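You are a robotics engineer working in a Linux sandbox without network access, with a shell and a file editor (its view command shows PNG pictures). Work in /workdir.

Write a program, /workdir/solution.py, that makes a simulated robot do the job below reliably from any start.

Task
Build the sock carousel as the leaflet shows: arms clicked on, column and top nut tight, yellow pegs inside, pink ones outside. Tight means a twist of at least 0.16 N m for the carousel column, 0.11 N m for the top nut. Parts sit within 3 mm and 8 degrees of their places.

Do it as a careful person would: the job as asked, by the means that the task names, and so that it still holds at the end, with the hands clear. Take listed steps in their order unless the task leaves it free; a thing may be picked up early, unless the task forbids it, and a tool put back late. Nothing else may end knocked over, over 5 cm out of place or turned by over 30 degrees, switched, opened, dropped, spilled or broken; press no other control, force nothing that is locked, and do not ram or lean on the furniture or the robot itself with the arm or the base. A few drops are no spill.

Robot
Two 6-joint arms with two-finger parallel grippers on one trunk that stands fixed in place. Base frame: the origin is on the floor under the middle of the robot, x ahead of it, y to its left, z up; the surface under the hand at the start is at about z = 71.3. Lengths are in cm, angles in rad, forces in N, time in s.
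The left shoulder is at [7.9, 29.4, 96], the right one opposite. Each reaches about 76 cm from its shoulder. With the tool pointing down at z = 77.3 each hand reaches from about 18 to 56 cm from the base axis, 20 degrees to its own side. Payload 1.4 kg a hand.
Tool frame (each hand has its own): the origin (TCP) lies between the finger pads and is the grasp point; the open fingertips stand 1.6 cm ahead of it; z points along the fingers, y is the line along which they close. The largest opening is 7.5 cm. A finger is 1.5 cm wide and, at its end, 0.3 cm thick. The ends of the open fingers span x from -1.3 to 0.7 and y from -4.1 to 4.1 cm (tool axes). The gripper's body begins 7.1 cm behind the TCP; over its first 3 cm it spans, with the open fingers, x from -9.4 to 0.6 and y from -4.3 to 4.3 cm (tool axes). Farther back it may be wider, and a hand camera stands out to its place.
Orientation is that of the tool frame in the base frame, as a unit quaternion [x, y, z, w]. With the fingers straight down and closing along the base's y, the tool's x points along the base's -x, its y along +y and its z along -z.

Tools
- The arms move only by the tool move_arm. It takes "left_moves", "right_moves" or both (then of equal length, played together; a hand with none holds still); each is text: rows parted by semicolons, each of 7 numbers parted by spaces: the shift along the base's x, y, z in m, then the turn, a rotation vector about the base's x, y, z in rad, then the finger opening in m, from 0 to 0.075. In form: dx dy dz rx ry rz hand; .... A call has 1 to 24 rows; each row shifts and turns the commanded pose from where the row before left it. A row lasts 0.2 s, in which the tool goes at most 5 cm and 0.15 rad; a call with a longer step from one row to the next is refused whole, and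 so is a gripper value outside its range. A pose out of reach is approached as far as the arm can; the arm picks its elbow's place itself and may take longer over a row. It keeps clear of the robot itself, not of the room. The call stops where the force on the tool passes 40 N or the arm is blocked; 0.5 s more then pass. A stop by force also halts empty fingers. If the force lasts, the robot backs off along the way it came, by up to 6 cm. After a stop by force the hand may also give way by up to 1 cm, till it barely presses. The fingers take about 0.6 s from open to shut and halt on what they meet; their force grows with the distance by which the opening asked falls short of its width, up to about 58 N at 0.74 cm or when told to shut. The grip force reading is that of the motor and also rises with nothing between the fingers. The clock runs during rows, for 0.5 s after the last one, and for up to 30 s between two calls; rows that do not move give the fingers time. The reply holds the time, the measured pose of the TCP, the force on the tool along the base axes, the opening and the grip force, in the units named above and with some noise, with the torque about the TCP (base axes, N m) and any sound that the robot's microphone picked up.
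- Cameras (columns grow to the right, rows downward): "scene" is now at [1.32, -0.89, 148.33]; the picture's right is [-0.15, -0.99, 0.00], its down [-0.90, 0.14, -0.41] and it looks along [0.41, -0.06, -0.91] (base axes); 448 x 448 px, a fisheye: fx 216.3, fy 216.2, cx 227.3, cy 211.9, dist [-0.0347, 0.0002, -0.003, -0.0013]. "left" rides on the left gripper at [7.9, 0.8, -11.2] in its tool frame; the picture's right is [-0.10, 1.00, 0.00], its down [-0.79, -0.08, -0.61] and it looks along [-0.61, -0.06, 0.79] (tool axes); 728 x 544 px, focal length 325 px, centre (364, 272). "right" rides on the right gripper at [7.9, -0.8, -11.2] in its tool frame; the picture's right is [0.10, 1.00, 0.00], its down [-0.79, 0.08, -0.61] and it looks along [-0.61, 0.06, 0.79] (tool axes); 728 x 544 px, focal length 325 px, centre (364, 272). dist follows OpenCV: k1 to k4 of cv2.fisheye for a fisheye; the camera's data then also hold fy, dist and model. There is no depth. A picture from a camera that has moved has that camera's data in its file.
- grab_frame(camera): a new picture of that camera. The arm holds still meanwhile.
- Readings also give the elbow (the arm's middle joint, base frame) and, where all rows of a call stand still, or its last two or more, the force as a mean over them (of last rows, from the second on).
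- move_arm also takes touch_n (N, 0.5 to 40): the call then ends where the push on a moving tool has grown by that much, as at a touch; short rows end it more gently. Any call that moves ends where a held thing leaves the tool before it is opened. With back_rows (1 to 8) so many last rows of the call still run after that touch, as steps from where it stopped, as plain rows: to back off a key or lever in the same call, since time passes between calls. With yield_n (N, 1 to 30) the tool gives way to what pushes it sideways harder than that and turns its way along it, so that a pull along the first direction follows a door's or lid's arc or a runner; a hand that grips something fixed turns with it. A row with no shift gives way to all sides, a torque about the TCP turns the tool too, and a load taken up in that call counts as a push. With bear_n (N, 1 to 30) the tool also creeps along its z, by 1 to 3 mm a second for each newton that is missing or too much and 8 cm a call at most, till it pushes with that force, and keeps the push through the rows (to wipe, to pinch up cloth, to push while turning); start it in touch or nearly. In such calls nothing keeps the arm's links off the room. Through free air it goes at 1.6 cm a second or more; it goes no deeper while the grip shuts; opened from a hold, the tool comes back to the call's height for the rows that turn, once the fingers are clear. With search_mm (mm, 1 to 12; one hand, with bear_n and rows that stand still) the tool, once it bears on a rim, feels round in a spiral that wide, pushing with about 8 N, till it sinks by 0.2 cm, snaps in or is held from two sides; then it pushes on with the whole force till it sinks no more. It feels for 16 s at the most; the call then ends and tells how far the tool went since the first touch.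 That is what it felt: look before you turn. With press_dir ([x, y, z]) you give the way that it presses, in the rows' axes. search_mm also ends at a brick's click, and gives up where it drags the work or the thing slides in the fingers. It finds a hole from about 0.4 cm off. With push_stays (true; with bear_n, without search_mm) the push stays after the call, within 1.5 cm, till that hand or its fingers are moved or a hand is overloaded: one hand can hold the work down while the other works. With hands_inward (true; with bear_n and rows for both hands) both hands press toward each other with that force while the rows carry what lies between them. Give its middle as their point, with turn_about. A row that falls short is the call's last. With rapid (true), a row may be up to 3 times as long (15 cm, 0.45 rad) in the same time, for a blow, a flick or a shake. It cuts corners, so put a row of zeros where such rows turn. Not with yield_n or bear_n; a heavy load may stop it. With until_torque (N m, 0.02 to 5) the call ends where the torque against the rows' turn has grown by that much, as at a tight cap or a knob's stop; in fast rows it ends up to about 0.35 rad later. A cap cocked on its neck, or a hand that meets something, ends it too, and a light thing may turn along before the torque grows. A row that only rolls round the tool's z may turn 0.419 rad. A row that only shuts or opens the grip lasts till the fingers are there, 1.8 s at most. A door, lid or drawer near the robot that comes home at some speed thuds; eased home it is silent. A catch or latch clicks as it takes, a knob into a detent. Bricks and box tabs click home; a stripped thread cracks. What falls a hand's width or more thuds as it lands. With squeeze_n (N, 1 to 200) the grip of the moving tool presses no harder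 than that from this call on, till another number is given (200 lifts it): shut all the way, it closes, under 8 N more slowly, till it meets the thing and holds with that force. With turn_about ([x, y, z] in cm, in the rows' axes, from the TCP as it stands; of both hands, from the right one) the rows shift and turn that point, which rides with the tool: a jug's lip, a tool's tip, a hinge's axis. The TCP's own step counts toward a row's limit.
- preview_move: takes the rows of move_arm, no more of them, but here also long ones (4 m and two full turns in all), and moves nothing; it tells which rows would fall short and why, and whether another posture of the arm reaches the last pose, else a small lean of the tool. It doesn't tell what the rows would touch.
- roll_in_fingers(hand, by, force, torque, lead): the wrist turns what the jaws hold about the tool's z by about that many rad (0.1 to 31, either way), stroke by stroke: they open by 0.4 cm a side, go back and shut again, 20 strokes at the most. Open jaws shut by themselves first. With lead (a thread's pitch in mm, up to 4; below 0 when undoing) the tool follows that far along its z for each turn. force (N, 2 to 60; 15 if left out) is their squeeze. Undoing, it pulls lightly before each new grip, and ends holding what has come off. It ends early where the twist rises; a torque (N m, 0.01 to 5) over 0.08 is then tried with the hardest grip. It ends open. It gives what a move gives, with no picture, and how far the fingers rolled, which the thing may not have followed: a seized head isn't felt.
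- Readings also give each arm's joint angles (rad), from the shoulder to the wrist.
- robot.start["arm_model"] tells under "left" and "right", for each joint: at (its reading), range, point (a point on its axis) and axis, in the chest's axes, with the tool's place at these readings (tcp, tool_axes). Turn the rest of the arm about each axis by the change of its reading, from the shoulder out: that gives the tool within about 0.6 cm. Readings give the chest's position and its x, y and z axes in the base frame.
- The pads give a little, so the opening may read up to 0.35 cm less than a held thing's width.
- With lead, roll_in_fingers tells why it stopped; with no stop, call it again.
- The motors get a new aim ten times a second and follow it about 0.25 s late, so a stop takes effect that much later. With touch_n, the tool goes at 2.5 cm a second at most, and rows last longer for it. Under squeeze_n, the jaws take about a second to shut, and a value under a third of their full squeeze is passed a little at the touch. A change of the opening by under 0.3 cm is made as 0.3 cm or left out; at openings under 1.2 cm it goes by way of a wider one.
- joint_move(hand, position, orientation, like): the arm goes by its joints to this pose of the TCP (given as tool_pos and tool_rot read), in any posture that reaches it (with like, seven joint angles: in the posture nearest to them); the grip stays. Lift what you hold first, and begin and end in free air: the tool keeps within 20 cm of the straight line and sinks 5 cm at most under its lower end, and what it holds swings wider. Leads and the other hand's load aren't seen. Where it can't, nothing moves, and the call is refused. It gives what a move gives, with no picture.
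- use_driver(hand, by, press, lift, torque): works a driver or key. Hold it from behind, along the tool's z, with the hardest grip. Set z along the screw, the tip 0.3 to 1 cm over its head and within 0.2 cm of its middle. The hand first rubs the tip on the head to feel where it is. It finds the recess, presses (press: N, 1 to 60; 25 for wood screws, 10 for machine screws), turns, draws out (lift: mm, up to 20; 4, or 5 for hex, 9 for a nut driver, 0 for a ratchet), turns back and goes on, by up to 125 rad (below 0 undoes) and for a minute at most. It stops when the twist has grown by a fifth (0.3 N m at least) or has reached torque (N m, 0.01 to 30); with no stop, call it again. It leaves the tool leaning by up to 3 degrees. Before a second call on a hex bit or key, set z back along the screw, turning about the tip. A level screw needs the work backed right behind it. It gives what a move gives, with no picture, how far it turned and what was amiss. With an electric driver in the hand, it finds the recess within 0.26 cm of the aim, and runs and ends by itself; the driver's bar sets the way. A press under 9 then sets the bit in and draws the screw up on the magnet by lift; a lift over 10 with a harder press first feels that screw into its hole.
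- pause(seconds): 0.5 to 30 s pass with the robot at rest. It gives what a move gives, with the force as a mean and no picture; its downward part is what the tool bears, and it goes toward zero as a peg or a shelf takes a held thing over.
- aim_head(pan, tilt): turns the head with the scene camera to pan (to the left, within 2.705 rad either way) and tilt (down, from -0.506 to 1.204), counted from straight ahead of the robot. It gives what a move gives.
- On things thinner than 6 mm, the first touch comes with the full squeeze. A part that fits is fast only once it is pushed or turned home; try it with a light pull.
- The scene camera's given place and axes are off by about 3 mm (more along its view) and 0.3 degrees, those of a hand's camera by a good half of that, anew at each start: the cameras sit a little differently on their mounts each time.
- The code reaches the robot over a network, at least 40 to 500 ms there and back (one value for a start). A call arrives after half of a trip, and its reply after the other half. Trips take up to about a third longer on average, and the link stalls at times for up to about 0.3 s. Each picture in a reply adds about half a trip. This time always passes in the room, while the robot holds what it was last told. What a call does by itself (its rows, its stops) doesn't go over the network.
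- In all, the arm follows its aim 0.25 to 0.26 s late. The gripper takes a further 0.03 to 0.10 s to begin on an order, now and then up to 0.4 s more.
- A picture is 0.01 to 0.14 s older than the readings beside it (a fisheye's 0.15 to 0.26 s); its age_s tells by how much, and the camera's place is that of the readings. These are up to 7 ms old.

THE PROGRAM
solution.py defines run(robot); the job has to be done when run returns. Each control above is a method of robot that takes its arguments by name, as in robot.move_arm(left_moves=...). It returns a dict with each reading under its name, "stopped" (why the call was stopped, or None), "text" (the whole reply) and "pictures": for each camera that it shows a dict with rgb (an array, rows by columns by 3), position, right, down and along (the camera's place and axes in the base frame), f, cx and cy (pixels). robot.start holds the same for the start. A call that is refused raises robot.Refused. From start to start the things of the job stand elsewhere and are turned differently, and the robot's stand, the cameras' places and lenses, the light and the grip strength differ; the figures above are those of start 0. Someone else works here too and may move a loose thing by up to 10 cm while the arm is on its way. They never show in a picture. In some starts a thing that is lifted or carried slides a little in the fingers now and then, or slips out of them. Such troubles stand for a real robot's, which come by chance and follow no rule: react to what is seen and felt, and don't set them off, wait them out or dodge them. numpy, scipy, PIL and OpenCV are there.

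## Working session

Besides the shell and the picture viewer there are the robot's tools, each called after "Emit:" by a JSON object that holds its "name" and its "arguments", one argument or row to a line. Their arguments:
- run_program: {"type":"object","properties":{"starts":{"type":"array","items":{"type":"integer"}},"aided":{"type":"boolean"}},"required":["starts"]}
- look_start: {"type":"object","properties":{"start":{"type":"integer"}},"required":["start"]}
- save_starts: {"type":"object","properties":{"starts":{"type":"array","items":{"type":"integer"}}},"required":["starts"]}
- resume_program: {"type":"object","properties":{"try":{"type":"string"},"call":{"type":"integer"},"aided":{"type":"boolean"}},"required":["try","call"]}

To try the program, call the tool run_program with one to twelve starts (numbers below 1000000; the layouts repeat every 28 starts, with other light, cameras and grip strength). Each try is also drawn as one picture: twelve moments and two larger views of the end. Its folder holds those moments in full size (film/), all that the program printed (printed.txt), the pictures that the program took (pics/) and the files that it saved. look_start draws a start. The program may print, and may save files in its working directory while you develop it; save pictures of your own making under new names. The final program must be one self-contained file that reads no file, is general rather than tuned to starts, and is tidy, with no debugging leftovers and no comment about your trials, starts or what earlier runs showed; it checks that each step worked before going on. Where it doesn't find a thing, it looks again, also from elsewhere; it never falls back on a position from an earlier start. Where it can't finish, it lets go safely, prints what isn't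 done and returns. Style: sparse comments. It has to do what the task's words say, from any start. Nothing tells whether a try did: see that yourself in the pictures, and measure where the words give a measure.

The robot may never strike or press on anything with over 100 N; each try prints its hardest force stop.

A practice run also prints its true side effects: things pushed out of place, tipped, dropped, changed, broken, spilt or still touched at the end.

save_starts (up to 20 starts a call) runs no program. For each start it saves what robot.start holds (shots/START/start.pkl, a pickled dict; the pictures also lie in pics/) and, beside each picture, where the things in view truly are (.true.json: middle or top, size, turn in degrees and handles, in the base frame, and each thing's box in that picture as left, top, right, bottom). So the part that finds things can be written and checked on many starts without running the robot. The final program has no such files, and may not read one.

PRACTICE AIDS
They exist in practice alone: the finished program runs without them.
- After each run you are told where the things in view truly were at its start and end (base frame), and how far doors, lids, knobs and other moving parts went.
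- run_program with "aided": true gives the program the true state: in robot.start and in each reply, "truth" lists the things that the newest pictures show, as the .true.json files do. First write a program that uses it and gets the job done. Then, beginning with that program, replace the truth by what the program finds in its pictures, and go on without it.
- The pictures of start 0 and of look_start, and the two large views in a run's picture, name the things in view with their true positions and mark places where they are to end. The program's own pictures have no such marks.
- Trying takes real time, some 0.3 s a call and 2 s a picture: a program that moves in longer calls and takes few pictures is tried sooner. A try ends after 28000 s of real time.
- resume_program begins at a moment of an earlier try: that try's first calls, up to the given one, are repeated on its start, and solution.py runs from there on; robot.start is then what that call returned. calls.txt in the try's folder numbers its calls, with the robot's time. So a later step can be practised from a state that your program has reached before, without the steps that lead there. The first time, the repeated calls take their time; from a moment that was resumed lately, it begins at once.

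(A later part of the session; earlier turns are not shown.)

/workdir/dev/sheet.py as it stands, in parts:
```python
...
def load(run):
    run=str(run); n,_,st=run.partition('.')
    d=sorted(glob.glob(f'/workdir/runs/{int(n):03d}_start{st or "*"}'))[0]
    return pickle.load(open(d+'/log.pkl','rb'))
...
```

```bash
cd /workdir; cat dev/src/e_space.py dev/src/f_hand.py
```

```text
# ---------------------------------------------------------------- free space

def skin(solid, sides, spacing):
    """Points over the side faces of a lofted solid."""
    levels, points = solid.reshape(-1, sides, 3), []
    for low, high in zip(levels, levels[1:]):
        for outline in np.linspace(low, high, int(np.ceil(abs(high[0, 2] - low[0, 2]) / spacing)) + 1):
            for a, b in zip(outline, np.roll(outline, -1, 0)):
                points.append(np.linspace(a, b, int(np.ceil(length(b - a) / spacing)), endpoint=False))
    points = np.vstack(points)
    return points[np.unique(np.round(points / (0.4 * spacing)), axis=0, return_index=True)[1]]


def cloud(shape, spacing):
    return np.vstack([skin(solid, (solid[:, 2] == solid[0, 2]).sum(), spacing) for solid in shape.solids])


def box_points(low, high, spacing):
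    ticks = [np.linspace(a, b, int(np.ceil((b - a) / spacing)) + 1) for a, b in zip(low, high)]
    points = np.stack(np.meshgrid(*ticks), -1).reshape(-1, 3)
    return points[((points == low) | (points == high)).any(1)]


FINGER_POINTS = {side: np.vstack([skin(solid, 4, spacing) for solid, spacing in zip(finger.solids, (0.6, 0.8, 1.1, 1.6))])
                 for side, finger in FINGERS.items()}
BODY_POINTS = np.vstack([box_points((-10.3, -5, -8.6), (0.6, 5, -5.9), 1.7),
                         carry(pose([8.6, 0, -12], -0.66 * Y), box_points((-1.25, -2.1, -1.25), (1.25, 2.1, 1.25), 1.4)),
                         np.linspace((-1, 0, -13), (7, 0, -12), 6),
                         *[ring(3.2, z, 8) - 4.4 * X for z in (-11, -14, -17)]])
MOTOR_POINTS = box_points((-10.5, -3.2, -4.5), (3.2, 3.2, 2.3), 3.5)
BALL = 4 * np.array([X, -X, Y, -Y, -Z])
WIDE = 7.5
MARGINS = (0.1, 0.3, 0.6, 1.0, 2.0)


def hand_points(opening, load=None):
    fingers = [points + side * opening / 2 * Y for side, points in FINGER_POINTS.items()]
    return np.vstack(fingers + [BODY_POINTS] + ([] if load is None else [load]))


class Heights:
    """The height of whatever stands on each spot, widened by each of MARGINS."""
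    STEP, CORNER, SIZE = 0.2, np.array([-20.0, -95.0]), (600, 900)

    def __init__(self, ground, bodies=()):
        self.top = ground.copy()
        for shape, frame in bodies:
            for solid in shape.solids:
                points = carry(frame, solid)
                cells = (points[:, :2] - self.CORNER) / self.STEP
                low = np.floor(cells.min(0)).astype(int).clip(0, np.array(self.SIZE) - 1)
                patch = self.top[low[0]:int(cells[:, 0].max()) + 2, low[1]:int(cells[:, 1].max()) + 2]
                mask = np.zeros(patch.shape, np.uint8)
                if mask.size:
                    cv2.fillConvexPoly(mask, cv2.convexHull(np.int32((cells - low)[:, ::-1] * 16)), 1, cv2.LINE_8, 4)
                    patch[mask > 0] = np.maximum(patch[mask > 0], points[:, 2].max())
        self.layers = np.array([cv2.dilate(self.top, cv2.getStructuringElement(
            cv2.MORPH_ELLIPSE, (2 * int(margin / self.STEP + 0.1) + 1,) * 2)) for margin in MARGINS])

    @classmethod
    def ground(cls, room, arms):
        spots = np.dstack(np.meshgrid(*map(np.arange, cls.SIZE), indexing='ij')) * cls.STEP + cls.CORNER
        table, sheet = ((spots - frame[:2, 3]) @ frame[:2, :2] for frame in (room.table, room.leaflet))
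        top = np.where((table[..., 0] < room.low[0] - 8) | (table[..., 1] > room.high[1] + 2), TABLE + 5, TABLE)
        leaning = (sheet[..., 0] > -0.4) & (sheet[..., 1] > -LEAFLET_HALF - 0.5)
        slope = TABLE + np.minimum(0.9 + LEAFLET_TOP / LEAFLET_DEPTH * sheet[..., 0], 30)
        top[leaning] = np.maximum(top, slope)[leaning]
        top[(table[..., 0] > room.high[0] - 0.5) | (table[..., 1] < room.low[1] + 0.5)] = 250
        top[(spots[..., 0] < 16.3) & (np.abs(spots[..., 1]) < 43.5)] = 86.5
        for arm in arms:
            top[length(spots - arm.shoulder[:2, 3]) < 6] = 100
        top[length(spots) < 7] = 250
        return np.float32(top)

    def clearance(self, points):
        """The largest of MARGINS by which a set of points keeps clear, or 0; over the last two axes."""
        cells = np.round((points[..., :2] - self.CORNER) / self.STEP).astype(int).clip(0, np.array(self.SIZE) - 1)
        index, best = cells[..., 0] * self.SIZE[1] + cells[..., 1], np.zeros(points.shape[:-2])
        for margin, layer in zip(MARGINS, self.layers):
            top = layer.ravel()[index]
            need = np.where(top > TABLE, margin, min(margin, 0.1))
            best[(points[..., 2] > top + need).all(-1)] = margin
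        return best

    def arm_clearance(self, arm, joints, points):
        links = arm.links(np.nan_to_num(joints))
        limbs = [carry(links[3], BALL)] + [point(links[2], share * FOREARM * Z)[..., None, :] + BALL for share in (0.4, 0.7)]
        every = np.concatenate([carry(links[-1], points), carry(links[4], MOTOR_POINTS)] + limbs, -2)
        return self.clearance(every) * (arm.leeway(joints) > 0)


# ---------------------------------------------------------------- ways to hold a part

@dataclass
class Grips:
    """Tool poses in a part's frame, with the width held and the lean away from straight above."""
    frames: np.ndarray
    widths: np.ndarray
    leans: np.ndarray
    costs: np.ndarray

    def __getitem__(self, index):
        return Grips(self.frames[index], self.widths[index], self.leans[index], self.costs[index])

    def __add__(self, other):
        return Grips(*map(np.concatenate, zip(vars(self).values(), vars(other).values())))

    def openings(self, play):
        return np.minimum(self.widths + play * (self.widths > 0), WIDE)


def pinches(place, width, leans, floor=-9.0, pad=(-0.2, 0, 0.7), turn=0.0, cost=0.0):
    """Grips that put a spot of the pads on place; the fingertips stay above floor."""
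    leans = np.radians(leans)
    frames = pose(place, turn * Z) @ about(Y, PI - leans) @ pose(-np.array(pad))
    frames[:, 2, 3] += np.maximum(0, floor - carry(frames, FINGERS[1].solids[0])[..., 2].min(1))
    return Grips(frames, np.full(len(leans), width), leans, cost + 0.5 * leans ** 2)


def touches(leans, rolls):
    """Grips that put the lowest spot of the shut fingertips on the origin."""
    leans, rolls = np.radians(list(product(leans, rolls))).T
    frames = about(Y, PI - leans) @ about(Z, rolls)
    tips = carry(frames, oblong(0.57, 0.3, 1.6, -0.13))
    share = np.exp(-20 * tips[..., 2:])
    frames[:, :3, 3] = -(share * tips).sum(1) / share.sum(1)
    return Grips(frames, 0 * leans, leans, 0.5 * leans ** 2)


def variants(kind, frame):
    """The poses that are the same to a gripper."""
    return frame @ about(Z, yaws(1 if kind is ARM else 2 if kind in PEGS.values() else 36, 2 * PI))


FLAT_LEANS = [-30, -15, 0, 10, 20, 30, 40, 46, 52, 57]
STEEP_LEANS = [-90, -75, -60, -50, -40, -30, -15, 0, 10, 20, 30, 40, 50, 60, 68, 75, 90]
TIPS = (-0.1, 0, 1.2)
PEG_GRIPS = (pinches((0, 0, 4.8), 1.38, STEEP_LEANS[5:], PEG_NECK + 0.25)
             + pinches((0, 0, 4.8), 1.98, STEEP_LEANS[5:], PEG_NECK + 0.25, turn=PI / 2, cost=0.4))
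GRIPS = {COLUMN: (pinches((0, 0, 7.0), 2.64, [0], pad=(0, 0, 0.8))
                  + pinches((0, 0, 5.5), 2.64, [lean for lean in STEEP_LEANS if abs(lean) > 25], pad=(-0.4, 0, 0.6))),
         HUB: pinches((0, 0, 0.5), 5.8, FLAT_LEANS, 0.2),
         NUT: pinches((0, 0, 1.0), 2.85, FLAT_LEANS, 0.5),
         ARM: (pinches((PIN_HOLE + 0.2, 0, 0.5), 1.8, FLAT_LEANS, 0.2)
               + pinches((PIN_HOLE + 0.8, 0, 0.5), 1.8, FLAT_LEANS, 0.2, turn=PI, cost=0.9)),
         **dict.fromkeys(PEGS.values(), PEG_GRIPS)}
# further grips that only serve to move a part about on the table
CROSS_LEANS = [side * lean for side in (-1, 1) for lean in (50, 70, 90, 110, 130)]
SPARE_GRIPS = {COLUMN: [pinches((0, 0, 4.5), 2.64, [-130, -115, -102, 102, 115, 130], pad=(-0.4, 0, 0.6))]
               + [pinches((0, 0, z), 2.64, CROSS_LEANS, pad=TIPS, cost=0.7) for z in (2.2, 4.5, 6.8)],
               HUB: [pinches((-0.9, 0, 0.7), 5.65, FLAT_LEANS[-4:], 0.2, TIPS, cost=0.7)],
               NUT: [pinches((-0.3, 0, 1.5), 2.75, FLAT_LEANS[-6:] + [62], 0.5, TIPS, cost=0.7)],
               ARM: [pinches((x, 0, 0.5), 1.8, FLAT_LEANS[1::2], 0.2, turn=turn) for x in (-1.5, 1, 3.8) for turn in (0, PI)]
               + [pinches((4.3 * side, 0, 0.6), 1.8, FLAT_LEANS[-4:], 0.2, TIPS, PI * (side > 0), 0.7) for side in (-1, 1)],
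               **dict.fromkeys(PEGS.values(), [pinches((0, 0, 4.7), 1.38, STEEP_LEANS[:5]),
                                               pinches((0, 0, 4.7), 1.98, STEEP_LEANS[:5], turn=PI / 2)])}
TOUCHES = touches([0], [0]) + touches([15, 30, 40, 46, 52], [0, -60, 60])
LONG_TOUCHES = TOUCHES + touches([46, 52, 57], [-90, 90])
# where and how the shut fingertips drag a flat part, and the share of their way that it follows
HANDLES = {HUB: [(np.array([HUB_TOP * Z]), TOUCHES, 1), (ring(0.9, HUB_TOP + 0.3, 6), LONG_TOUCHES, 0.6)],
           NUT: [(ring(2.0, NUT_TOP - 0.4, 12), LONG_TOUCHES, 1), (ring(0.7, NUT_TOP, 8), LONG_TOUCHES, 0.4)],
           ARM: [(np.outer(list(PEG_HOLES.values()), X) + ARM_TOP * Z, TOUCHES, 1)]}
STRADDLES = pinches((2, 0, 0.2), 2.4, [-15, 0, 15, 30, 45]) + pinches((2, 0, 0.2), 2.4, [-15, 0, 15, 30, 45], turn=PI)


@dataclass
class Move:
    """Carrying a part with one grip from source to target; index is its slot, unless it is only set down again."""
    cost: float
    part: Part
    hand: 'Hand'
    grip: Grips
    source: np.ndarray
    target: np.ndarray
    index: int = None
    spin: float = 0.0
    share: float = 1.0

    @property
    def way(self):
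        return self.share * (self.target - self.source)[:3, 3]


# ---------------------------------------------------------------- moving a hand

FRICTION = np.array([0.0075, 0.019, 0.011, 0.0095, 0.0125, 0.0125])
STIFFNESS = np.array([70, 70, 60, 10, 10, 10])
PLAY = np.array([0.003, 0.003, 0.002, 0.002, 0.003, 0.003])
SCATTER = np.array([0.0018, 0.004, 0.0035, 0.003, 0.002, 0.0015])
JOINT_SETS = np.array(list(np.ndindex((2,) * 6)))[1:]


def jacobian(joints):
    """How each joint moves the tool, in cm and rad."""
    frames = chain(joints)
    axes = np.stack([frame[..., :3, :3] @ axis for frame, axis in zip(frames, AXES)], -2)
    arms = np.stack([frames[-1][..., :3, 3] - frame[..., :3, 3] for frame in frames[:-1]], -2)
    return np.swapaxes(np.concatenate([np.cross(axes, arms), axes], -1), -1, -2)


def bend(joints, force):
    """The lead with which the soft joints make the tool press with this force."""
    return np.asarray(force) / 100 @ jacobian(joints)[..., :3, :] / STIFFNESS


@dataclass
class Load:
    """A part in the fingers; seat is its pose in the tool frame."""
    kind: Kind
    seat: np.ndarray
    width: float
    move: Move

    @property
    def points(self):
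        return carry(self.seat, cloud(self.kind.shape, 0.8))


class Hand(Linkage):
    """One arm in motion. Its joints stop short of their aim, so the aim runs ahead by a lead for each direction."""

    def __init__(self, robot, name):
        super().__init__(name, robot.start)
        self.robot, self.told, self.anchored, self.heard = robot, WIDE, False, ''
        self.reading, self.gears = np.zeros(6), np.zeros(6)
        self.load, self.last_held = None, np.full(3, -100.0)
        self.note(robot.start)
        self.aim = self.reading
        self.leads = np.array([-FRICTION, FRICTION])

    def note(self, reply):
        self.reply = reply
        self.heard += str(reply.get('heard') or '')
        self.read(self.from_reading(reply[self.name + '_joint angles']), read_pose(reply, self.name))
        self.width = reply[self.name + '_gripper_width']
        self.force = np.array(reply.get(self.name + '_mean force', reply[self.name + '_wrist_force']))
        self.torque = np.array(reply[self.name + '_torque'])
        if self.load:
            self.last_held = self.here[:3, 3]

    def read(self, joints, tool):
        """Joins the rounded readings of the joints and of the tool, and follows the play in the gears."""
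        scale = np.array([1 / 0.006] * 3 + [1 / 0.0006] * 3)
        rows = np.vstack([jacobian(joints) * scale[:, None], np.eye(6) / 0.0006])
        joints = joints + np.linalg.lstsq(rows, np.r_[gap(tool, self.read_tool(joints)) * scale, np.zeros(6)], None)[0]
        self.gears, self.reading = (self.gears + (joints - self.reading) / PLAY).clip(-1, 1), joints

    @property
    def joints(self):
        return self.reading + self.errors[24:] * self.gears

    @property
    def here(self):
        return self.tool(self.joints)

    def look(self):
        shot = self.robot.grab_frame(camera=self.name)['pictures'][self.name]
        self.read(self.reading, camera_pose(shot) @ inverse(self.mount))
        return self.develop(shot)

    def develop(self, shot):
        camera = self.here @ self.lens()
        grey = shot['rgb'][470:530, 280:460].reshape(-1, 3).mean(0)
        picture = Picture(shot['rgb'], camera, shot['f'], (shot['cx'] - 0.5, shot['cy'] - 0.5), grey)
        picture.view = View(self, self.reading, self.gears, camera)
        picture.cover_hand(self.here, self.width)
        return picture

    def send(self, aims, opening=None, **options):
        """Plays the aims as rows; tells whether all of them ran."""
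        self.told = self.told if opening is None else min(opening, WIDE)
        stops = np.vstack([self.aim, aims])
        tools = self.read_tool(stops)
        steps = gap(tools[1:], tools[:-1])
        counts = np.maximum(length(steps[:, :3]) / 4.5, length(steps[:, 3:]) / 0.14)
        counts = (counts / (3 if options.get('rapid') else 1)).astype(int) + 1
        aims = np.vstack([np.linspace(a, b, count + 1)[1:] for a, b, count in zip(stops, stops[1:], counts)])
        for first in range(0, len(aims), 24):
            batch = np.vstack([self.aim, aims[first:first + 24]])
            tools = self.read_tool(batch)
            rows = gap(tools[1:], tools[:-1]) * [0.01, 0.01, 0.01, 1, 1, 1]
            text = '; '.join(' '.join('%.6f' % value for value in (*row, self.told / 100)) for row in rows)
            self.aim = batch[-1]
            self.note(self.robot.move_arm(**{self.name + '_moves': text}, **options))
            if self.reply['stopped']:
                self.aim, self.anchored = self.reading, False
                return False
        return True

    def lead_along(self, path, slack=0.0015):
        aims, aim, at = [], self.joints + (self.aim - self.joints).clip(*self.leads), self.joints
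        for stop in path:
            moves = np.abs(stop - at) > slack
            aim = np.where(moves, stop + np.where(stop > at, self.leads[1], self.leads[0]), aim)
            at = np.where(moves, stop, at)
            aims.append(aim)
        return np.array(aims)

    def follow(self, path, push=0.0, opening=None, **options):
        """Takes the tool along a path of joints, pressing down with push; the fingers move first."""
        aims = np.clip(self.lead_along(path) + bend(path, -push * Z), self.low, self.high)
        if opening is not None and abs(min(opening, WIDE) - self.told) > 0.05:
            aims = np.vstack([self.aim, aims])
        return self.send(aims, opening, **options)

    def paced(self, start, end, pace):
        tools = self.read_tool(np.linspace(start, end, 9))
        steps = gap(tools[1:], tools[:-1])
        count = 8 * max(length(steps[:, :3]).max() / pace, length(steps[:, 3:]).max() / (0.03 * pace + 0.005))
        return np.linspace(start, end, int(count) + 2)[1:]

    def swing(self, *stops, pace=4.0, **options):
        stops = [self.joints, *stops]
        return self.follow(np.vstack([self.paced(a, b, pace) for a, b in zip(stops, stops[1:])]), **options)

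    def line(self, target, pace):
        """Joints that take the tool straight toward target, as far as the arm reaches."""
        start = self.tool(self.joints)
        step = gap(target, start)
        count = int(max(length(step[:3]) / pace, length(step[3:]) / 0.12)) + 1
        path = self.joints_for(nudge(start, np.outer(np.arange(count + 1) / count, step)))
        path = path[np.cumprod(self.leeway(path) > -0.02) > 0]
        return path[1:] if len(path) > 1 else self.joints[None]

    def slide(self, target, pace=1.5, **options):
        return self.follow(self.line(target, pace), **options)

    def stay(self, rows, opening=None, **options):
        return self.send(np.tile(self.aim, (rows, 1)), opening, **options)

    def step_to(self, goal, least=0.0015):
        """A short step in free air, from which the leads are learnt. No aim stays where its joint is about to slip."""
        start = self.joints
        way, moved = (goal > start).astype(int), np.flatnonzero(np.abs(goal - start) > least)
        aims = self.lead_along(np.vstack([self.paced(start, goal, 0.8), goal, goal]), least)
        rest = goal + (aims[-1] - goal).clip(*(self.leads + np.outer([0.4, -0.4], FRICTION)))
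        if not self.send(np.vstack([aims, rest]).clip(self.low, self.high)):
            raise Trouble('the %s hand has met something' % self.name)
        self.leads[way[moved], moved] += 0.6 * (goal - self.joints)[moved]
        self.leads = self.leads.clip(np.outer([-2, 0], FRICTION) - 0.008, np.outer([0, 2], FRICTION) + 0.008)

    def settle(self, target, within=0.1, tries=4):
        goal = self.line(target, 2.0)[-1]
        for _ in range(tries):
            miss = gap(self.tool(goal), self.here)
            if length(miss[:3]) + 4 * length(miss[3:]) > within + 0.02:
                self.step_to(goal)

    def slopes(self, tip):
        """How each joint moves a frame that rides on the tool."""
        return lever(self.here[:3, :3] @ tip[:3, 3]) @ both(self.base(self.errors)[:3, :3]) @ jacobian(self.joints)

    def miss(self, tip, rim, hover, slack):
        """How far tip is from hovering over rim so that the shoulder alone lowers it in, in units of slack."""
        way = self.slopes(tip)[:3, 1] / self.slopes(tip)[2, 1]
        weight = both(rim[:3, :3]).T / np.array(slack)[:, None]
        weight[:2, 2] -= weight[:2, :2] @ way[:2]
        return weight @ gap(shifted(rim, hover * way), self.here @ tip), weight @ self.slopes(tip)

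    def trim(self, *aim, tries=4):
        """Takes out the miss with those joints that do it most exactly."""
        for _ in range(tries):
            miss, slopes = self.miss(*aim)
            if length(miss) < 0.8:
                break
            steps = np.linalg.pinv(slopes * JOINT_SETS[:, None]) @ miss
            left = ((steps @ slopes.T - miss) ** 2).sum(1) + JOINT_SETS @ (length(slopes.T) * SCATTER) ** 2
            self.step_to(self.joints + steps[left.argmin()], 1e-4)

    def dip(self, tip, depth):
        """Lowers tip by the shoulder alone."""
        self.follow(self.joints - np.outer([0.5, 1, 1], depth / self.slopes(tip)[2, 1] * np.eye(6)[1]))

    def points(self, opening=0.0):
        return hand_points(max(self.width, opening), self.load and self.load.points)

    def holds(self):
        return bool(self.load) and -0.5 < self.width - self.load.width < 0.35

    def check_load(self):
        if not self.holds():
            raise Trouble('the %s is not held properly' % self.load.kind.name)

    def anchor(self):
        """Makes the aim known again after the robot has moved it by itself."""
        tool = self.read_tool(self.reading)
        self.aim, self.anchored = self.reading, True
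        self.note(self.robot.joint_move(hand=self.name, position=list(tool[:3, 3]), like=list(self.to_reading(self.aim)),
                                        orientation=list(Rotation.from_matrix(tool[:3, :3]).as_quat())))
```

```bash
cd /workdir; cat dev/src/g_job.py
```

```text
# ---------------------------------------------------------------- the job

def tool_pose(at, facing, tilt=0.0, roll=0.0):
    """Fingers down, leaning their tips by tilt toward the heading facing, and rolled about themselves."""
    return pose(at) @ about(Z, facing) @ about(Y, PI - tilt) @ about(Z, roll)


PARKED = np.array([-1.2, -0.15, 1.8, 1.49, 0, 0])


class Workplace:
    def __init__(self, robot):
        self.robot, self.random = robot, np.random.default_rng(1)
        self.hands = [Hand(robot, name) for name in ('left', 'right')]
        self.carousel, self.tight, self.doubt = None, set(), 0
        for hand in self.hands:
            hand.anchor()
            hand.swing(np.r_[hand.aim[0], PARKED[1:]], self.parking(hand))
        robot.aim_head(pan=-0.15, tilt=0.95)
        self.room = Room(self.overview())
        self.ground = Heights.ground(self.room, self.hands)
        self.map = Map(self.room, self.hands)

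    def overview(self):
        plan = plan_view(self.robot.grab_frame(camera='scene')['pictures']['scene'])
        plan.view = View(None, None, None, plan.camera)
        return plan

    def loose(self, kind):
        return kind.count - (self.carousel.count(kind) if self.carousel else 0)

    @staticmethod
    def parking(hand):
        return PARKED * [hand.side, 1, 1, 1, 1, 1]

    def heights(self, *without):
        bodies = [(part.kind.shape, part.frame) for part in self.map.parts if part not in without]
        return Heights(self.ground, bodies + (self.carousel.bodies() if self.carousel else []))

    def route(self, hand, goal, points, heights):
        """Stops on a free way to goal: straight if it can be, else over higher or drawn-in postures."""
        def clear(a, b):
            path = hand.paced(a, b, 1.5)
            need = np.full(len(path), 2.0)
            need[:4], need[-4:] = min(2.0, ends.get(id(a), 2.0)), min(2.0, ends.get(id(b), 2.0))
            return (heights.arm_clearance(hand, path, points) >= np.maximum(need, MARGINS[0])).all()

        def above(joints):
            lifted = [hand.joints_for(shifted(hand.tool(joints), rise * Z)) for rise in (4, 9, 15)]
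            raised = [joints - [0, bend, 0, 0, 0, 0] for bend in (0.15, 0.35)]
            drawn = [np.r_[joints[0], lift, 1.55, 1.3, 0, joints[5]] for lift in (0.1, -0.3)]
            return [joints] + [stop for stop in lifted + raised + drawn if hand.leeway(stop) > 0.02 and clear(joints, stop)]
        start = hand.joints.copy()
        ends = {id(joints): float(heights.arm_clearance(hand, joints[None], points)[0]) for joints in (start, goal)}
        if clear(start, goal):
            return [goal]
        pairs = [(a, b) for b in above(goal) for a in above(start)]
        for a, b in sorted(pairs, key=lambda ab: length(ab[0] - start) + length(ab[0] - ab[1]) + length(ab[1] - goal)):
            if clear(a, b):
                return [stop for stop in (a, b) if stop is not start and stop is not goal] + [goal]
        return None

    def park(self, hands):
        for hand in hands:
            if np.abs(hand.aim - self.parking(hand)).max() > 0.15:
                self.go(hand, self.parking(hand))
            hand.anchored = False

    def travel(self, hand, goal, opening=None):
        self.park([other for other in self.hands if other is not hand])
        self.go(hand, goal, opening)

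    def go(self, hand, goal, opening=None):
        if hand.leeway(goal) < -0.02:
            raise Trouble('the %s arm does not reach so far' % hand.name)
        if not hand.anchored:
            hand.anchor()
        stops = self.route(hand, goal, hand.points(opening or 0), self.heights())
        if stops is None:
            raise NoWay('no free way for the %s arm' % hand.name)
        if not hand.swing(*stops, opening=opening):
            raise Trouble('the %s arm was stopped: %s' % (hand.name, hand.reply['stopped']))

    def take_in(self, picture, slack):
        scene = picture.covered(self.carousel.bodies(), 0.2) if self.carousel else picture
        self.map.absorb(scene, detect(scene, self.room, slack, [kind for kind in KINDS if self.loose(kind)]), slack)
        self.map.adjust()
        self.map.prune(self.loose)
        return scene

    def scan(self, hand):
        known = sum(view.arm is hand and len(view.notes) > 1 for view in self.map.views)
        return self.take_in(hand.look(), 1.0 if known < 2 else 0.6 if known < 5 else 0.25)

    def look_from(self, hand, joints):
        try:
            self.travel(hand, joints)
        except NoWay:
            return
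        self.scan(hand)

    def viewpoints(self, hand, spots, weights, size):
        """Free postures that look toward these spots, and which of the spots each one shows."""
        rng = self.random
        aims = rng.choice(spots, size, p=weights / weights.sum()) + rng.normal(size=(size, 3)) * [4, 4, 0]
        tools = (tool_pose(aims, heading(aims - hand.shoulder[:3, 3]), rng.uniform(-0.15, 0.95, size))
                 @ about(X, rng.normal(0, 0.25, size)) @ about(Z, rng.uniform(-1.7, 1.7, size))
                 @ pose(np.outer(rng.uniform(11, 20, size), -Z)))
        joints = hand.joints_for(tools)
        joints = joints[(hand.leeway(joints) > 0.06) & (tools[:, 2, 3] > TABLE + 10)]
        joints = joints[self.heights().arm_clearance(hand, joints + [0, 0.06, 0, 0, 0, 0], hand_points(WIDE)) >= 2]
        local = carry(inverse(hand.camera(joints, 0.0, hand.errors)), spots)
        across, down = (local[..., k] / np.maximum(local[..., 2], 0.1) for k in (0, 1))
        return joints, (np.abs(across) < 0.9) & (down > -0.7) & (down < -0.05) & (local[..., 2] < 33)

    def survey(self, hand, count):
        """Looks at the table from varied postures, chosen to show many parts and to tell the arm's errors apart."""
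        looks = np.array([part.looks for part in self.map.parts], float)
        joints, shows = self.viewpoints(hand, np.array([part.middle for part in self.map.parts]), 1 + 0 * looks, 1500)
        trials = hand.errors + np.vstack([np.zeros(len(ERROR_SPREAD)), np.diag(ERROR_SPREAD) * 1e-3])
        cameras = hand.camera(joints[:, None], 0.0, trials)
        slopes = gap(cameras[:, 1:], cameras[:, :1]) * 1e3 * [1, 1, 1, 25, 25, 25] / 0.15
        slopes *= (np.minimum(shows.sum(1), 4)[:, None, None] / 4) ** 2
        known, chosen = np.eye(len(ERROR_SPREAD)), []
        for _ in range(count):
            gain = np.linalg.slogdet(np.eye(6) + np.swapaxes(slopes, 1, 2) @ np.linalg.inv(known) @ slopes)[1]
            best = np.argmax(gain + shows @ (1.5 / (1 + looks) ** 2))
            known, looks = known + slopes[best] @ slopes[best].T, looks + shows[best]
            chosen.append(best)
        for step in range(count):
            best = min(chosen, key=lambda k: -shows[k].sum() if step < 2 else length(joints[k] - hand.aim))
            chosen.remove(best)
            self.look_from(hand, joints[best])

    def search(self, kind, count, looks):
        """Looks round the table until so many parts of this kind are known, first where the head sees their colour."""
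        if len(self.map.sure(kind)) >= count:
            return True
        self.park(self.hands)
        plan = self.take_in(self.overview(), 0.3)
        plan = plan.covered([(part.kind.shape, part.frame) for part in self.map.parts if part.looks and part.merit > 0.5], 0.7)
        spots = box_points((10, -85, TABLE + 1), (85, 45, TABLE + 1), 2.5)
        spots = spots[self.room.holds(spots, 0.5)]
        colour = cv2.blur(np.float32(plan.masks[kind.colour] & plan.free & ~plan.draw(LEAFLET, self.room.leaflet)), (17, 17))
        weights = 0.004 + colour[plan.index(spots)]
        for hand in self.hands:
            weights += 0.03 * np.exp(-(length((spots - hand.last_held)[:, :2]) / 12) ** 2)
        for _ in range(looks):
            options = [(hand, *view) for hand in self.hands for view in zip(*self.viewpoints(hand, spots, weights, 300))]
            hand, joints, shows = max(options, key=lambda option: option[2] @ weights)
            self.look_from(hand, joints)
            weights[shows] *= 0.35
            trace('search', kind.name, len(self.map.sure(kind)), count)
            if len(self.map.sure(kind)) >= count:
                return True
        return False

    @staticmethod
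    def access(hand, frames, grips, heights, picking):
        """For each grip, the cost of the best of these part poses (inf if none can be served), and that pose."""
        tools = (frames[:, None] @ grips.frames).reshape(-1, 4, 4)
        ways = -6 * tools[:, :3, 2] if picking else np.tile(4 * Z, (len(tools), 1))
        joints = hand.joints_for(shifted(tools[:, None], ways[:, None] * np.array([[0], [0.25], [0.6], [1]])))
        leeway = hand.leeway(joints).min(1).reshape(len(frames), -1)
        joints = joints.reshape(*leeway.shape, 4, 6)
        guess = 0.04 / np.maximum(leeway, 1e-3) + 0.1 * np.nan_to_num(joints[..., 0, 4:] ** 2).sum(-1)
        guess[leeway < 0.015] = np.inf
        costs = np.full(len(grips.widths), np.inf)
        chosen = np.zeros(len(costs), int)
        for k, opening in enumerate(grips.openings(1.8 if picking else 1.1)):
            points = hand_points(opening)
            order = np.argsort(guess[:, k])[:np.isfinite(guess[:, k]).sum()]
            order = order[heights.clearance(carry(tools.reshape(*leeway.shape, 4, 4)[order, k], points)) > 0]
            for batch in np.array_split(order, len(order) // 6 + 1):
                if len(batch) and guess[batch[0], k] + 0.15 < costs[k]:
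                    room = heights.arm_clearance(hand, joints[batch, k], points).min(1)
                    total = np.where(room > 0, guess[batch, k] + 0.3 / (room + 0.05), np.inf)
                    if total.min() < costs[k]:
                        costs[k], chosen[k] = total.min(), batch[total.argmin()]
        return costs, frames[chosen]

    def free_spots(self, heights, radius):
        """Places on the table with room round them, those in easy reach of both arms first."""
        room = cv2.distanceTransform(np.uint8(heights.top <= TABLE), cv2.DIST_L2, 5)[::5, ::5] * heights.STEP
        spots = np.c_[np.argwhere(room > -1) * 5 * heights.STEP + heights.CORNER, np.full(room.size, TABLE)]
        reach = np.array([length((spots - hand.shoulder[:3, 3])[:, :2]) for hand in self.hands])
        score = np.minimum(room.ravel(), radius + 4) - 0.2 * np.abs(reach.min(0) - 36) - 0.1 * reach.max(0)
        score[(room.ravel() < radius + 0.5) | (reach.min(0) > 56) | ~self.room.holds(spots, radius + 1.5)] = -np.inf
        chosen = []
        while np.isfinite(score.max()) and len(chosen) < 14:
            chosen.append(spots[score.argmax()])
            score[length(spots - chosen[-1]) < 5] = -np.inf
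        return chosen

    def stages(self, kind, here, heights):
        """Poses in which a part can be set down on the way."""
        spots = self.free_spots(heights, 2.5) + [here] * bool(self.room.holds(here, 3))
        shape = cloud(kind.shape, 0.8)
        for spot in spots:
            for rest, turns, _ in kind.rests[:2]:
                upright = rest[2, 2] > 0.9
                for yaw in yaws(1 if upright and kind in (COLUMN, HUB, NUT) else 12, 2 * PI)[:6 if upright and kind.fold == 2 else 12]:
                    frame = lying_at(kind, rest, yaw, spot)
                    points = carry(frame, shape)
                    if heights.clearance(points + 0.2 * Z) >= 1 and self.room.holds(points, 1.5).all():
                        yield frame

    def pick_costs(self, hand, part, grips, heights):
        """Like access; a standing peg may also be gripped askew, since the pads turn it true."""
        sources = variants(part.kind, part.frame)
        costs, chosen = self.access(hand, sources, grips, heights, True)
        if part.kind in PEGS.values() and part.upright and (costs + grips.costs).min() > 2.5:
            askew, turned = self.access(hand, np.vstack([sources @ about(Z, turn) for turn in (-0.35, 0.35)]), grips, heights, True)
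            better = askew + 1.5 < costs
            costs[better], chosen[better] = askew[better] + 1.5, turned[better]
        return costs, chosen

    def direct(self, part, ends, heights):
        """The moves that take a part straight to one of the ends, which are moves without a source."""
        for hand in self.hands:
            own = [end for end in ends if end.hand is hand]
            if own:
                grips = sum((end.grip for end in own[1:]), own[0].grip)
                for end, cost, source in zip(own, *self.pick_costs(hand, part, grips, heights)):
                    if np.isfinite(cost):
                        yield replace(end, cost=end.cost + cost, part=part, source=source)

    def holds_on(self, part, heights):
        """For each hand, the best grips that it can take on a part where it lies, with their costs and sources."""
        grips = sum(SPARE_GRIPS[part.kind], GRIPS[part.kind])
        for hand in self.hands:
            costs, sources = self.pick_costs(hand, part, grips, heights)
            order = np.argsort(costs + grips.costs)[:min(8, np.isfinite(costs).sum())]
            if len(order):
                yield hand, grips[order], (costs + grips.costs)[order], sources[order]

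    def detours(self, part, onward):
        """Moves that set a part down elsewhere; onward gives the cost of going on from a pose."""
        kind, heights = part.kind, self.heights(part)
        holds = list(self.holds_on(part, heights))
        stages = list(self.stages(kind, part.middle, heights)) if holds else []
        moves = []
        for index in self.random.permutation(len(stages))[:150]:
            options = []
            for hand, grips, costs, sources in holds:
                down, targets = self.access(hand, variants(kind, stages[index]), grips, heights, False)
                k = np.argmin(costs + down)
                options.append(Move(DETOUR + costs[k] + down[k], part, hand, grips[[k]], sources[k], targets[k]))
            move = min(options, key=lambda option: option.cost)
            if np.isfinite(move.cost):
                moves.append(replace(move, cost=move.cost + onward(move.target)))
            if sum(move.cost < FAR for move in moves) >= 10:
                break
        return moves

    def remoteness(self, place):
        return abs(min(length((place - hand.shoulder[:3, 3])[:2]) for hand in self.hands) - 42)

    def drags(self, part, heights):
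        """Moves that slide a flat part over the table with the shut fingertips."""
        if part.kind not in HANDLES or not part.upright:
            return
        body, points = carry(part.frame, cloud(part.kind.shape, 0.8)) + 0.2 * Z, hand_points(0)
        ways = outward(yaws(18, 2 * PI))[:, None] * np.arange(1, 13)[:, None]
        swept = body + ways[:, :, None]
        free = (heights.clearance(swept) >= np.minimum(0.1 * np.arange(1, 13), 0.6)) & self.room.holds(swept, 0).all(-1)
        for hand, (spots, grips, share) in product(self.hands, HANDLES[part.kind]):
            for spot in carry(part.frame, spots):
                behind = ways[:, 0] @ unit((part.middle - spot) * (X + Y))
                hooking = part.kind is NUT and share == 1
                rows = np.flatnonzero(free[:, 2] & (behind > (0.9 if hooking else -2)))
                if not len(rows) or length((spot - hand.shoulder[:3, 3])[:2]) > 76:
                    continue
                costs, sources = self.access(hand, pose(spot) @ about(Z, yaws(24, 2 * PI)), grips, heights, False)
                for k in np.argsort(costs + grips.costs)[:min(2, np.isfinite(costs).sum())]:
                    joints = hand.joints_for(shifted(sources[k] @ grips.frames[k], ways[rows]))
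                    room = np.minimum.accumulate(heights.arm_clearance(hand, joints, points) * free[rows], 1)
                    for row, step in np.argwhere(room > 0):
                        if step % 3 == 2 and step < (3 if share < 1 else 6 if hooking else 12):
                            cost = DETOUR + 1 + costs[k] + grips.costs[k] + 0.3 / (room[row, step] + 0.05)
                            cost += (1 - share) * (3 - behind[rows[row]] + self.random.random())
                            target = shifted(sources[k], ways[rows[row], step])
                            yield Move(cost, part, hand, grips[[k]], sources[k], target, share=share)

    def shifts(self, part, onward):
        """The most promising drags, with the cost of going on."""
        best = {}
        for move in sorted(self.drags(part, self.heights(part)), key=lambda option: -option.cost):
            best[tuple(np.round(move.way, 1))] = move
        moves = sorted(best.values(), key=lambda move: move.cost + 0.3 * self.remoteness(part.middle + move.way))
        return [replace(move, cost=move.cost + onward(shifted(part.frame, move.way))) for move in moves[:24]]

    def outlook(self, part):
        """A function that tells how hard the part is to grip in a pose, once all is gone but the finished carousel."""
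        heights = Heights(self.ground, [(ENVELOPE, self.carousel.frame)] + [(BLOCK.shape, block.frame) for block in self.map.of(BLOCK)])
        return lambda frame: min((costs[0] for _, _, costs, _ in self.holds_on(replace(part, frame=frame), heights)), default=FAR)

    def clearings(self, part):
        """Moves that take a neighbour out of the way of a part that no hand can get at."""
        def is_free(*gone):
            heights = self.heights(part, *gone)
            return any(self.holds_on(part, heights)) or any(
                self.remoteness(part.middle + move.way) < self.remoteness(part.middle) - 4 for move in self.drags(part, heights))
        blockers = [other for other in self.map.parts if other is not part and other.kind in GRIPS
                    and length(other.middle - part.middle) < 24]
        if not is_free(*blockers):
            return []
        for other in sorted(blockers, key=lambda other: -length(other.middle - part.middle)):
            if is_free(*(rest for rest in blockers if rest is not other)):
                blockers.remove(other)
        moves = []
        for other in blockers:
            outlook = self.outlook(other)
            moves += self.detours(other, lambda frame: outlook(frame) + max(0, 22 - length(frame[:3, 3] - part.middle)))
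        return moves


DETOUR, SPIN, FAR = 2.0, 1.2, 30.0
ENVELOPE = Shape().solid(ring(11.3, 0), ring(11.3, 15))
```

```bash
cd /workdir; cat dev/go; cat dev/build.py; cat dev/replay.py; cat dev/pegdb.py; cat /tmp/t12.py; ls dev dev/src
```

```text
#!/bin/bash
# dev/go [RUN CALL [code]] : build solution.py that resumes from a saved state (or runs from the start)
cd /workdir
if [ -n "$1" ]; then d=$(ls -d runs/$(printf %03d ${1%%.*})_start$( [[ $1 == *.* ]] && echo ${1##*.} || echo '*')); echo $d; boot="robot,W=boot(robot,'/workdir/$d/state_$2.pkl')"; else boot="robot=Logged(robot); W=WORK[0]=Builder(robot)"; fi
cat > /tmp/main.py <<EOT
def run(robot):
    $boot
    try:
        ${3:-W.build()}
    except Exception: traceback.print_exc(file=sys.stdout)
    robot.save()
EOT
python3 dev/build.py dev/devrun.py dev/xlib.py /tmp/x.py /tmp/main.py && python3 -c "import solution" && python3 -m pyflakes solution.py 2>/dev/null | head
import glob,sys,types
def source(extra=()):
    return ''.join(open(f).read() for f in sorted(glob.glob('/workdir/dev/src/[a-z]_*.py'))+list(extra))
def module():
    open('/workdir/dev/lib.py','w').write(source())
if __name__=='__main__':
    module(); open('/workdir/solution.py','w').write(source(sys.argv[1:]).rstrip()+'\n')
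"""from replay import *; W=replay('41', 'state path'): a robot that gives back the logged replies in their order"""
import sys,glob,os; sys.path.insert(0,'/workdir/dev')
import build
exec(build.source(['/workdir/dev/devrun.py','/workdir/dev/xlib.py','/tmp/x.py']))
QUIET=False
from film import runlog,shots,dec
class End(Exception): pass
class Fake:
    class Refused(Exception): pass
    def __init__(s,L,first=0): s.start=L['start']; s.L=[e for e in L['log'] if e['n']>first]; s.k=0
    def __getattr__(s,name):
        def f(**kw):
            if s.k>=len(s.L): raise End()
            e=s.L[s.k]; s.k+=1
            if e['kind']!=name: raise End('call %d: %s, logged %s'%(e['n'],name,e['kind']))
            if 'r' not in e: raise s.Refused(e['refused'])
            return undo(e)
        return f
def undo(e):
    r=dict(e['r'])
    if r.get('pictures'): r['pictures']={c:dec(p) for c,p in r['pictures'].items()}
    return r
def replay(run,path=None):
    d,L=runlog(run); os.makedirs('/tmp/rep',exist_ok=True); os.chdir('/tmp/rep')
    if path is None: W=WORK[0]=Builder(Logged(Fake(L))); return W
    if isinstance(path,int): path=d+'/state_%d.pkl'%path
    import re; return boot(Fake(L,int(re.findall(r'(\d+)\.pkl',path)[0])),path)[1]
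def at(run,path,call):
    """the state at path, with the hands as they were at call, and that call's picture"""
    W=replay(run,path); d,L=runlog(run); pic=None
    for e in L['log']:
        if W.robot.n<e['n']<=call and 'r' in e:
            r=undo(e)
            if e['kind']!='grab_frame':
                for h in W.hands: h.note(r)
            elif e['n']==call:
                c=e['kw']['camera']; h=W.hands[c=='right']; shot=r['pictures'][c]; W.robot.truth=r.get('truth')
                if c=='scene': return W,None,plan_view(shot)
                h.read(h.reading,camera_pose(shot)@inverse(h.mount)); return W,h,h.develop(shot)
def tile(ims,nc,name='/workdir/dev/a.png'):
    ims=list(ims)
    while len(ims)%nc: ims.append(0*ims[0])
    cv2.imwrite(name,np.vstack([np.hstack(ims[i:i+nc]) for i in range(0,len(ims),nc)]))
def masks(p):
    im=np.uint8(p.rgb[...,::-1]*0.5)
    for k,c in dict(table=(120,60,0),teal=(200,200,0),pink=(180,100,255),yellow=(0,220,220),wood=(30,90,160),white=(255,255,255)).items(): im[p.masks[k]]=c
    im[~p.free]//=3; return im
import sys; sys.path.insert(0,'/workdir/dev')
from replay import *
def records(names=('1','2','3','3_699','5')):
    for nm in names:
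        recs=pickle.load(open('/workdir/dev/looks47_%s.pkl'%nm,'rb')); d,L=runlog('47.'+nm[0]); E={e['n']:e for e in L['log']}
        for r in recs:
            shot=dec(E[r['n']]['r']['pictures'][r['hand']]); grey=shot['rgb'][470:530,280:460].reshape(-1,3).mean(0)
            p=Picture(shot['rgb'],r['camera'],r['focal'],r['centre'],grey); p.cover_hand(r['here'],r['width'])
            r['start']=nm; r['kind']=KINDS[r['kind']]; yield r,p
from replay import *
END=pose(COLLAR_TOP*Z,PI*X)
BODY=Shape().solid(ring(1.65, 0), ring(1.65, COLLAR_TOP))
def spindle_sign(picture, frame):
    axis = carry(frame, np.outer(np.linspace(COLLAR_TOP + 0.15, SPINDLE_TOP - 0.2, 12), Z))
    side = unit(np.cross(frame[:3, 2], axis[0] - picture.eye))
    lanes = axis + np.multiply.outer([0,-0.5, 0.5], side)[:, None]
    index=picture.index(lanes)
    hidden = grow(picture.draw(BODY, frame), 1)|picture.masks['pink']|picture.masks['yellow']|picture.masks['wood']
    shown = (picture.shows(lanes.reshape(-1, 3)).reshape(3, -1) & ~hidden[index]).all(0)
    px=picture.project(lanes); along=unit(px[0,-1]-px[0,0]); n=np.tile([-along[1],along[0]],(24,1))
    miss,st=find_edges(picture,px[1:].reshape(-1,2),n,2.5)
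    e=(np.tanh(st/20)*np.exp(-(miss/2)**2)).reshape(2,-1)
    table=picture.masks['table'][index][0]; teal=picture.masks['teal'][index][0]
    w=shown/max(shown.sum(),6)
    return np.array([w.sum(),(e.mean(0)*w).sum(),(e.min(0)*w).sum(),((table|teal)*w).sum(),(e.mean(0)*~(table|teal)*w).sum()])
R=[]
for r in pickle.load(open('/workdir/dev/col1.pkl','rb'))+pickle.load(open('/workdir/dev/col2.pkl','rb')):
    rgb=cv2.imdecode(r['rgb'],1); p=Picture(rgb,r['cam'],r['focal'],r['centre'],rgb[470:530,280:460].reshape(-1,3).mean(0)); p.cover_hand(r['here'],r['w'])
    R.append((r['s'],r['n'],spindle_sign(p,r['f']),spindle_sign(p,r['f']@END),r['sc']))
pickle.dump(R,open('/tmp/colf.pkl','wb'))
A=np.array([r[2] for r in R]);B=np.array([r[3] for r in R]); S=np.array([r[0] for r in R]); sc=np.array([r[4] for r in R])
for nm,M in (('true',A),('false',B)):
    k=M[:,0]>0.9; print(nm,k.sum(),*[np.percentile(M[k,j],[0,3,10,50,90,97,100]) for j in (1,2,3,4)],sep='\n  ')
print('score diff',np.percentile(sc[:,0]-sc[:,1],[0,3,10,25,50,90]))
for w in ([-0.7,2,0,-0.5,0],[-0.5,0,2,-0.5,0],[-0.7,0,0,-0.3,2],[-0.6,0,1,-0.4,1]):
    d=(A-B)@w; print(w,np.percentile(d,[0,1,3,10,25,50,90]),'worst sum',min(d[S==s].sum() for s in range(28)),[(R[k][0],R[k][1]) for k in np.argsort(d)[:5]])
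dev:
a.png
an1.py
armdb.py
b.png
ba0.py
ba1.pkl
ba1.py
base.py
brief.py
build.py
calfit.py
coarse.pkl
col1.pkl
col2.pkl
colstat.py
devrun.py
ed.py
explore1.py
explore2.py
explore3.py
explore4.py
explore5.py
explore6.py
film.py
fit0.py
go
jl.py
kin.py
lay.py
lay0.png
lay1.png
lib.py
looks47_1.pkl
looks47_2.pkl
looks47_3.pkl
looks47_3_699.pkl
looks47_3_739.pkl
looks47_3_894.pkl
looks47_5.pkl
models0.py
near.py
notes.py
ortho.py
ov.py
ov0.py
ovs.py
p
pegdb.py
play.pkl
plot.py
pnp.py
pnp6.pkl
pnp7.1.pkl
pnp7.10.pkl
pnp7.17.pkl
py
rect.py
replay.py
sheet.py
sim.py
simall
src
src047
survey.py
survey0.png
survey1.png
survey2.png
t_a.py
t_map.py
t_play.py
t_play2.py
t_room.py
t_yaw.py
truth.pkl
truthdb.py
txt.py
x1.py
x10.py
x2.py
x3.py
x4.py
x5.py
x6.py
x7.py
x8.py
x9.py
xlib.py
zoom.py

dev/src:
a_geom.py
b_shapes.py
c_vision.py
d_arm.py
e_space.py
f_hand.py
g_job.py
h_build.py
```

```bash
cd /workdir; cat dev/devrun.py dev/xlib.py; cat /tmp/x.py; cat dev/ed.py; cat dev/py; python3 - <<'E'
import sys; sys.path.insert(0,'/workdir/dev')
import pickle
r=pickle.load(open('/workdir/dev/looks47_1.pkl','rb')); print(len(r), r[0].keys())
E
```

```text
import pickle,time,sys,io,traceback
np.set_printoptions(precision=2,suppress=True,linewidth=200)
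class Logged:
    def __init__(s,robot,base=0):
        s._r=robot; s.start=robot.start; s.Refused=robot.Refused; s.log=[]; s.n=base; s.truth=robot.start.get('truth')
    def __getattr__(s,name):
        def f(**kw):
            try: r=getattr(s._r,name)(**kw)
            except s.Refused as e:
                s.n+=1; s.log.append(dict(kind=name,kw=kw,refused=str(e),n=s.n)); raise
            s.n+=1; s.truth=r.get('truth',s.truth); d=dict(r)
            if d.get('pictures'): d['pictures']={c:dict(p,rgb=cv2.imencode('.png',p['rgb'])[1]) for c,p in d['pictures'].items()}
            s.log.append(dict(kind=name,kw=kw,r=d,n=s.n)); return r
        return f
    def save(s): pickle.dump(dict(start=s.start,log=s.log),open('log.pkl','wb'))
def _registry():
    g=globals(); reg={'kind%d'%i:k for i,k in enumerate(KINDS)}
    reg.update({'cls'+n:v for n,v in g.items() if isinstance(v,type) and v.__module__==Hand.__module__})
    return reg
def dump_state(obj,name):
    reg={id(v):k for k,v in _registry().items()}
    class P(pickle.Pickler):
        def persistent_id(s,o):
            if isinstance(o,Logged): return 'robot'
            if isinstance(o,(Picture,Heights)): return 'none'
            return reg.get(id(o))
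    P(open(name,'wb')).dump(obj)
def load_state(name,robot):
    reg=_registry(); reg['robot']=robot; reg['none']=None
    class U(pickle.Unpickler):
        def persistent_load(s,k): return reg[k]
    return U(open(name,'rb')).load()
def true_things(robot,word): return [t for t in robot.truth or [] if word in t['name']]
def log(*a):
    if QUIET: print(*a,file=open('trace.txt','a'))
    else: print(*a)
QUIET=True
def tr(robot,*words): return [(x['centre'],x['yaw'],x['tilt'],x['foot_top_z'][0]) for w in words for x in true_things(robot,w) if 'thumb' not in x['name']]
def near(robot,word,p,r=4): return [(x['centre'],x['yaw'],x['tilt'],x['foot_top_z'][0]) for x in true_things(robot,word) if length(np.array(x['centre'])[:2]-p[:2])<r and x['centre'][2]>p[2]-5]
def trace(*a):
    W=WORK[0]
    log('[%d]'%W.robot.n if W else '',*['%.2f'%x if isinstance(x,float) else x for x in a])
def say(h,tag,word=None):
    r=h.reply; t=r['text']; extra=[l for l in t.split('\n') if not l.startswith(('left','right','time','chest','head'))]
    print('[%d] %s t=%.0f'%(h.robot.n,tag,r['time_s']),h.here[:3,3],'lag',np.round((h.joints-h.aim)*100,1),'w %.2f F'%h.width,h.force,'T',h.torque,'|',' '.join(extra)[:200],near(h.robot,word,h.here[:3,3]) if word else '')
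def boot(robot,path):
    import re
    robot=Logged(robot,int(re.findall(r'(\d+)\.pkl',path)[0])); W=load_state(path,robot); WORK[0]=W
    for h in W.hands:
        if not hasattr(h,'gears'): h.gears=np.tanh((h.aim-h.reading)/0.003); h.heard=''
    for v in W.map.views:
        if not hasattr(v,'gears'): v.gears=None if v.lag is None else np.tanh(v.lag/0.003); W.map.old=True
    if W.map.__dict__.pop('old',0): W.map.adjust()
    W.__dict__.setdefault('tight',{COLUMN}); W.doubt=0
    if W.carousel: W.carousel.__dict__.setdefault('lost',False)
    for h in W.hands: h.__dict__.setdefault('last_held',np.full(3,-100.))
    if W.carousel: W.carousel.__dict__.setdefault('skews',np.zeros(4)); W.carousel.__dict__.setdefault('unchecked',[]); W.carousel.update()
    if hasattr(W.room,'frame'):
        L=pickle.load(open(path.rsplit('/',1)[0]+'/log.pkl','rb')); p=[e['r']['pictures']['scene'] for e in L['log'] if e['kw'].get('camera')=='scene'][0]
        W.room=W.map.room=Room(plan_view(dict(p,rgb=cv2.imdecode(p['rgb'],1)))); W.ground=Heights.ground(W.room,W.hands)
    return robot,W
def checkpoint(W,loud=True):
    dump_state(W,'state_%d.pkl'%W.robot.n); log('== state %d t=%.0f cpu=%.0f'%(W.robot.n,max(h.reply['time_s'] for h in W.hands),time.process_time()),[(k.name,i) for k,i in W.carousel.filled][-1:])
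def report(W,robot=None):
    for q in W.map.parts: print('  %-11s'%q.kind.name,q.middle,'%.0f'%(heading(q.frame[:3,0 if q.upright else 2])*57.3),q.upright,q.looks,'%.2f'%q.merit)
def overlay(p,items,box=(164,30,564,400),sc=2):
    x0,y0,x1,y1=box
    im=cv2.resize(np.uint8(p.rgb[y0:y1,x0:x1,::-1]),None,fx=sc,fy=sc,interpolation=cv2.INTER_CUBIC); im=np.uint8(255*(im/255.)**0.7)
    for shape,frame,col in items:
        eye=point(inverse(frame),p.eye); pts,_,_=shape.edges(eye,3*length(eye-shape.middle)/p.focal); pts=carry(frame,pts); pts=pts[p.shows(pts,shape)]
        for u in (p.project(pts)-[x0,y0]+0.5)*sc-0.5: cv2.circle(im,(int(u[0]*16),int(u[1]*16)),12,col,-1,cv2.LINE_AA,4)
    return im
def debug(hand,p,a,b,c):
    W=WORK[0]; n=hand.robot.n; C=W.carousel
    im=overlay(p,([(hand.load.kind.shape,a.frame,(0,0,255))] if a else [])+[(C.stem,b.frame,(0,255,255))]+([(C.rotor,c.frame,(0,255,0))] if c else []))
    m=' '.join('%.2f/%d'%(x.met,x.count) for x in (a,b,c) if x)
    cv2.putText(im,'%d %s'%(n,m),(5,25),0,0.8,(255,255,0),2); cv2.imwrite('ov_%04d.jpg'%n,im)
    log('   [%d] met'%n,m,'seat',hand.load.seat[:3,3] if a else '','dz %.2f'%(b.frame[2,3]-74),'spun',C.spun[:3,3],np.round(angles(C.spun[:3,:3])*57.3,1),[t[1:3] for t in tr(hand.robot,'hub')])
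WORK=[None]

def sub(f,a,b,n=1):
    f='/workdir/dev/src/'+f if '/' not in f else f
    s=open(f).read(); assert s.count(a)>=1,(f,a); assert n==0 or s.count(a)==n,(f,a,s.count(a)); open(f,'w').write(s.replace(a,b))
def between(f,a,b,new):
    f='/workdir/dev/src/'+f if '/' not in f else f
    s=open(f).read(); i=s.index(a); j=s.index(b,i) if b else len(s); open(f,'w').write(s[:i]+new+s[j:])
#!/bin/bash
PYTHONPATH=$PYTHONPATH:/workdir/dev OMP_NUM_THREADS=1 OPENBLAS_NUM_THREADS=1 python3 "$@"
23 dict_keys(['n', 'hand', 'kind', 'seat', 'load', 'index', 'turn', 'frame', 'spun', 'filled', 'lean', 'w', 'here', 'camera', 'focal', 'centre', 'width', 'truth'])
```

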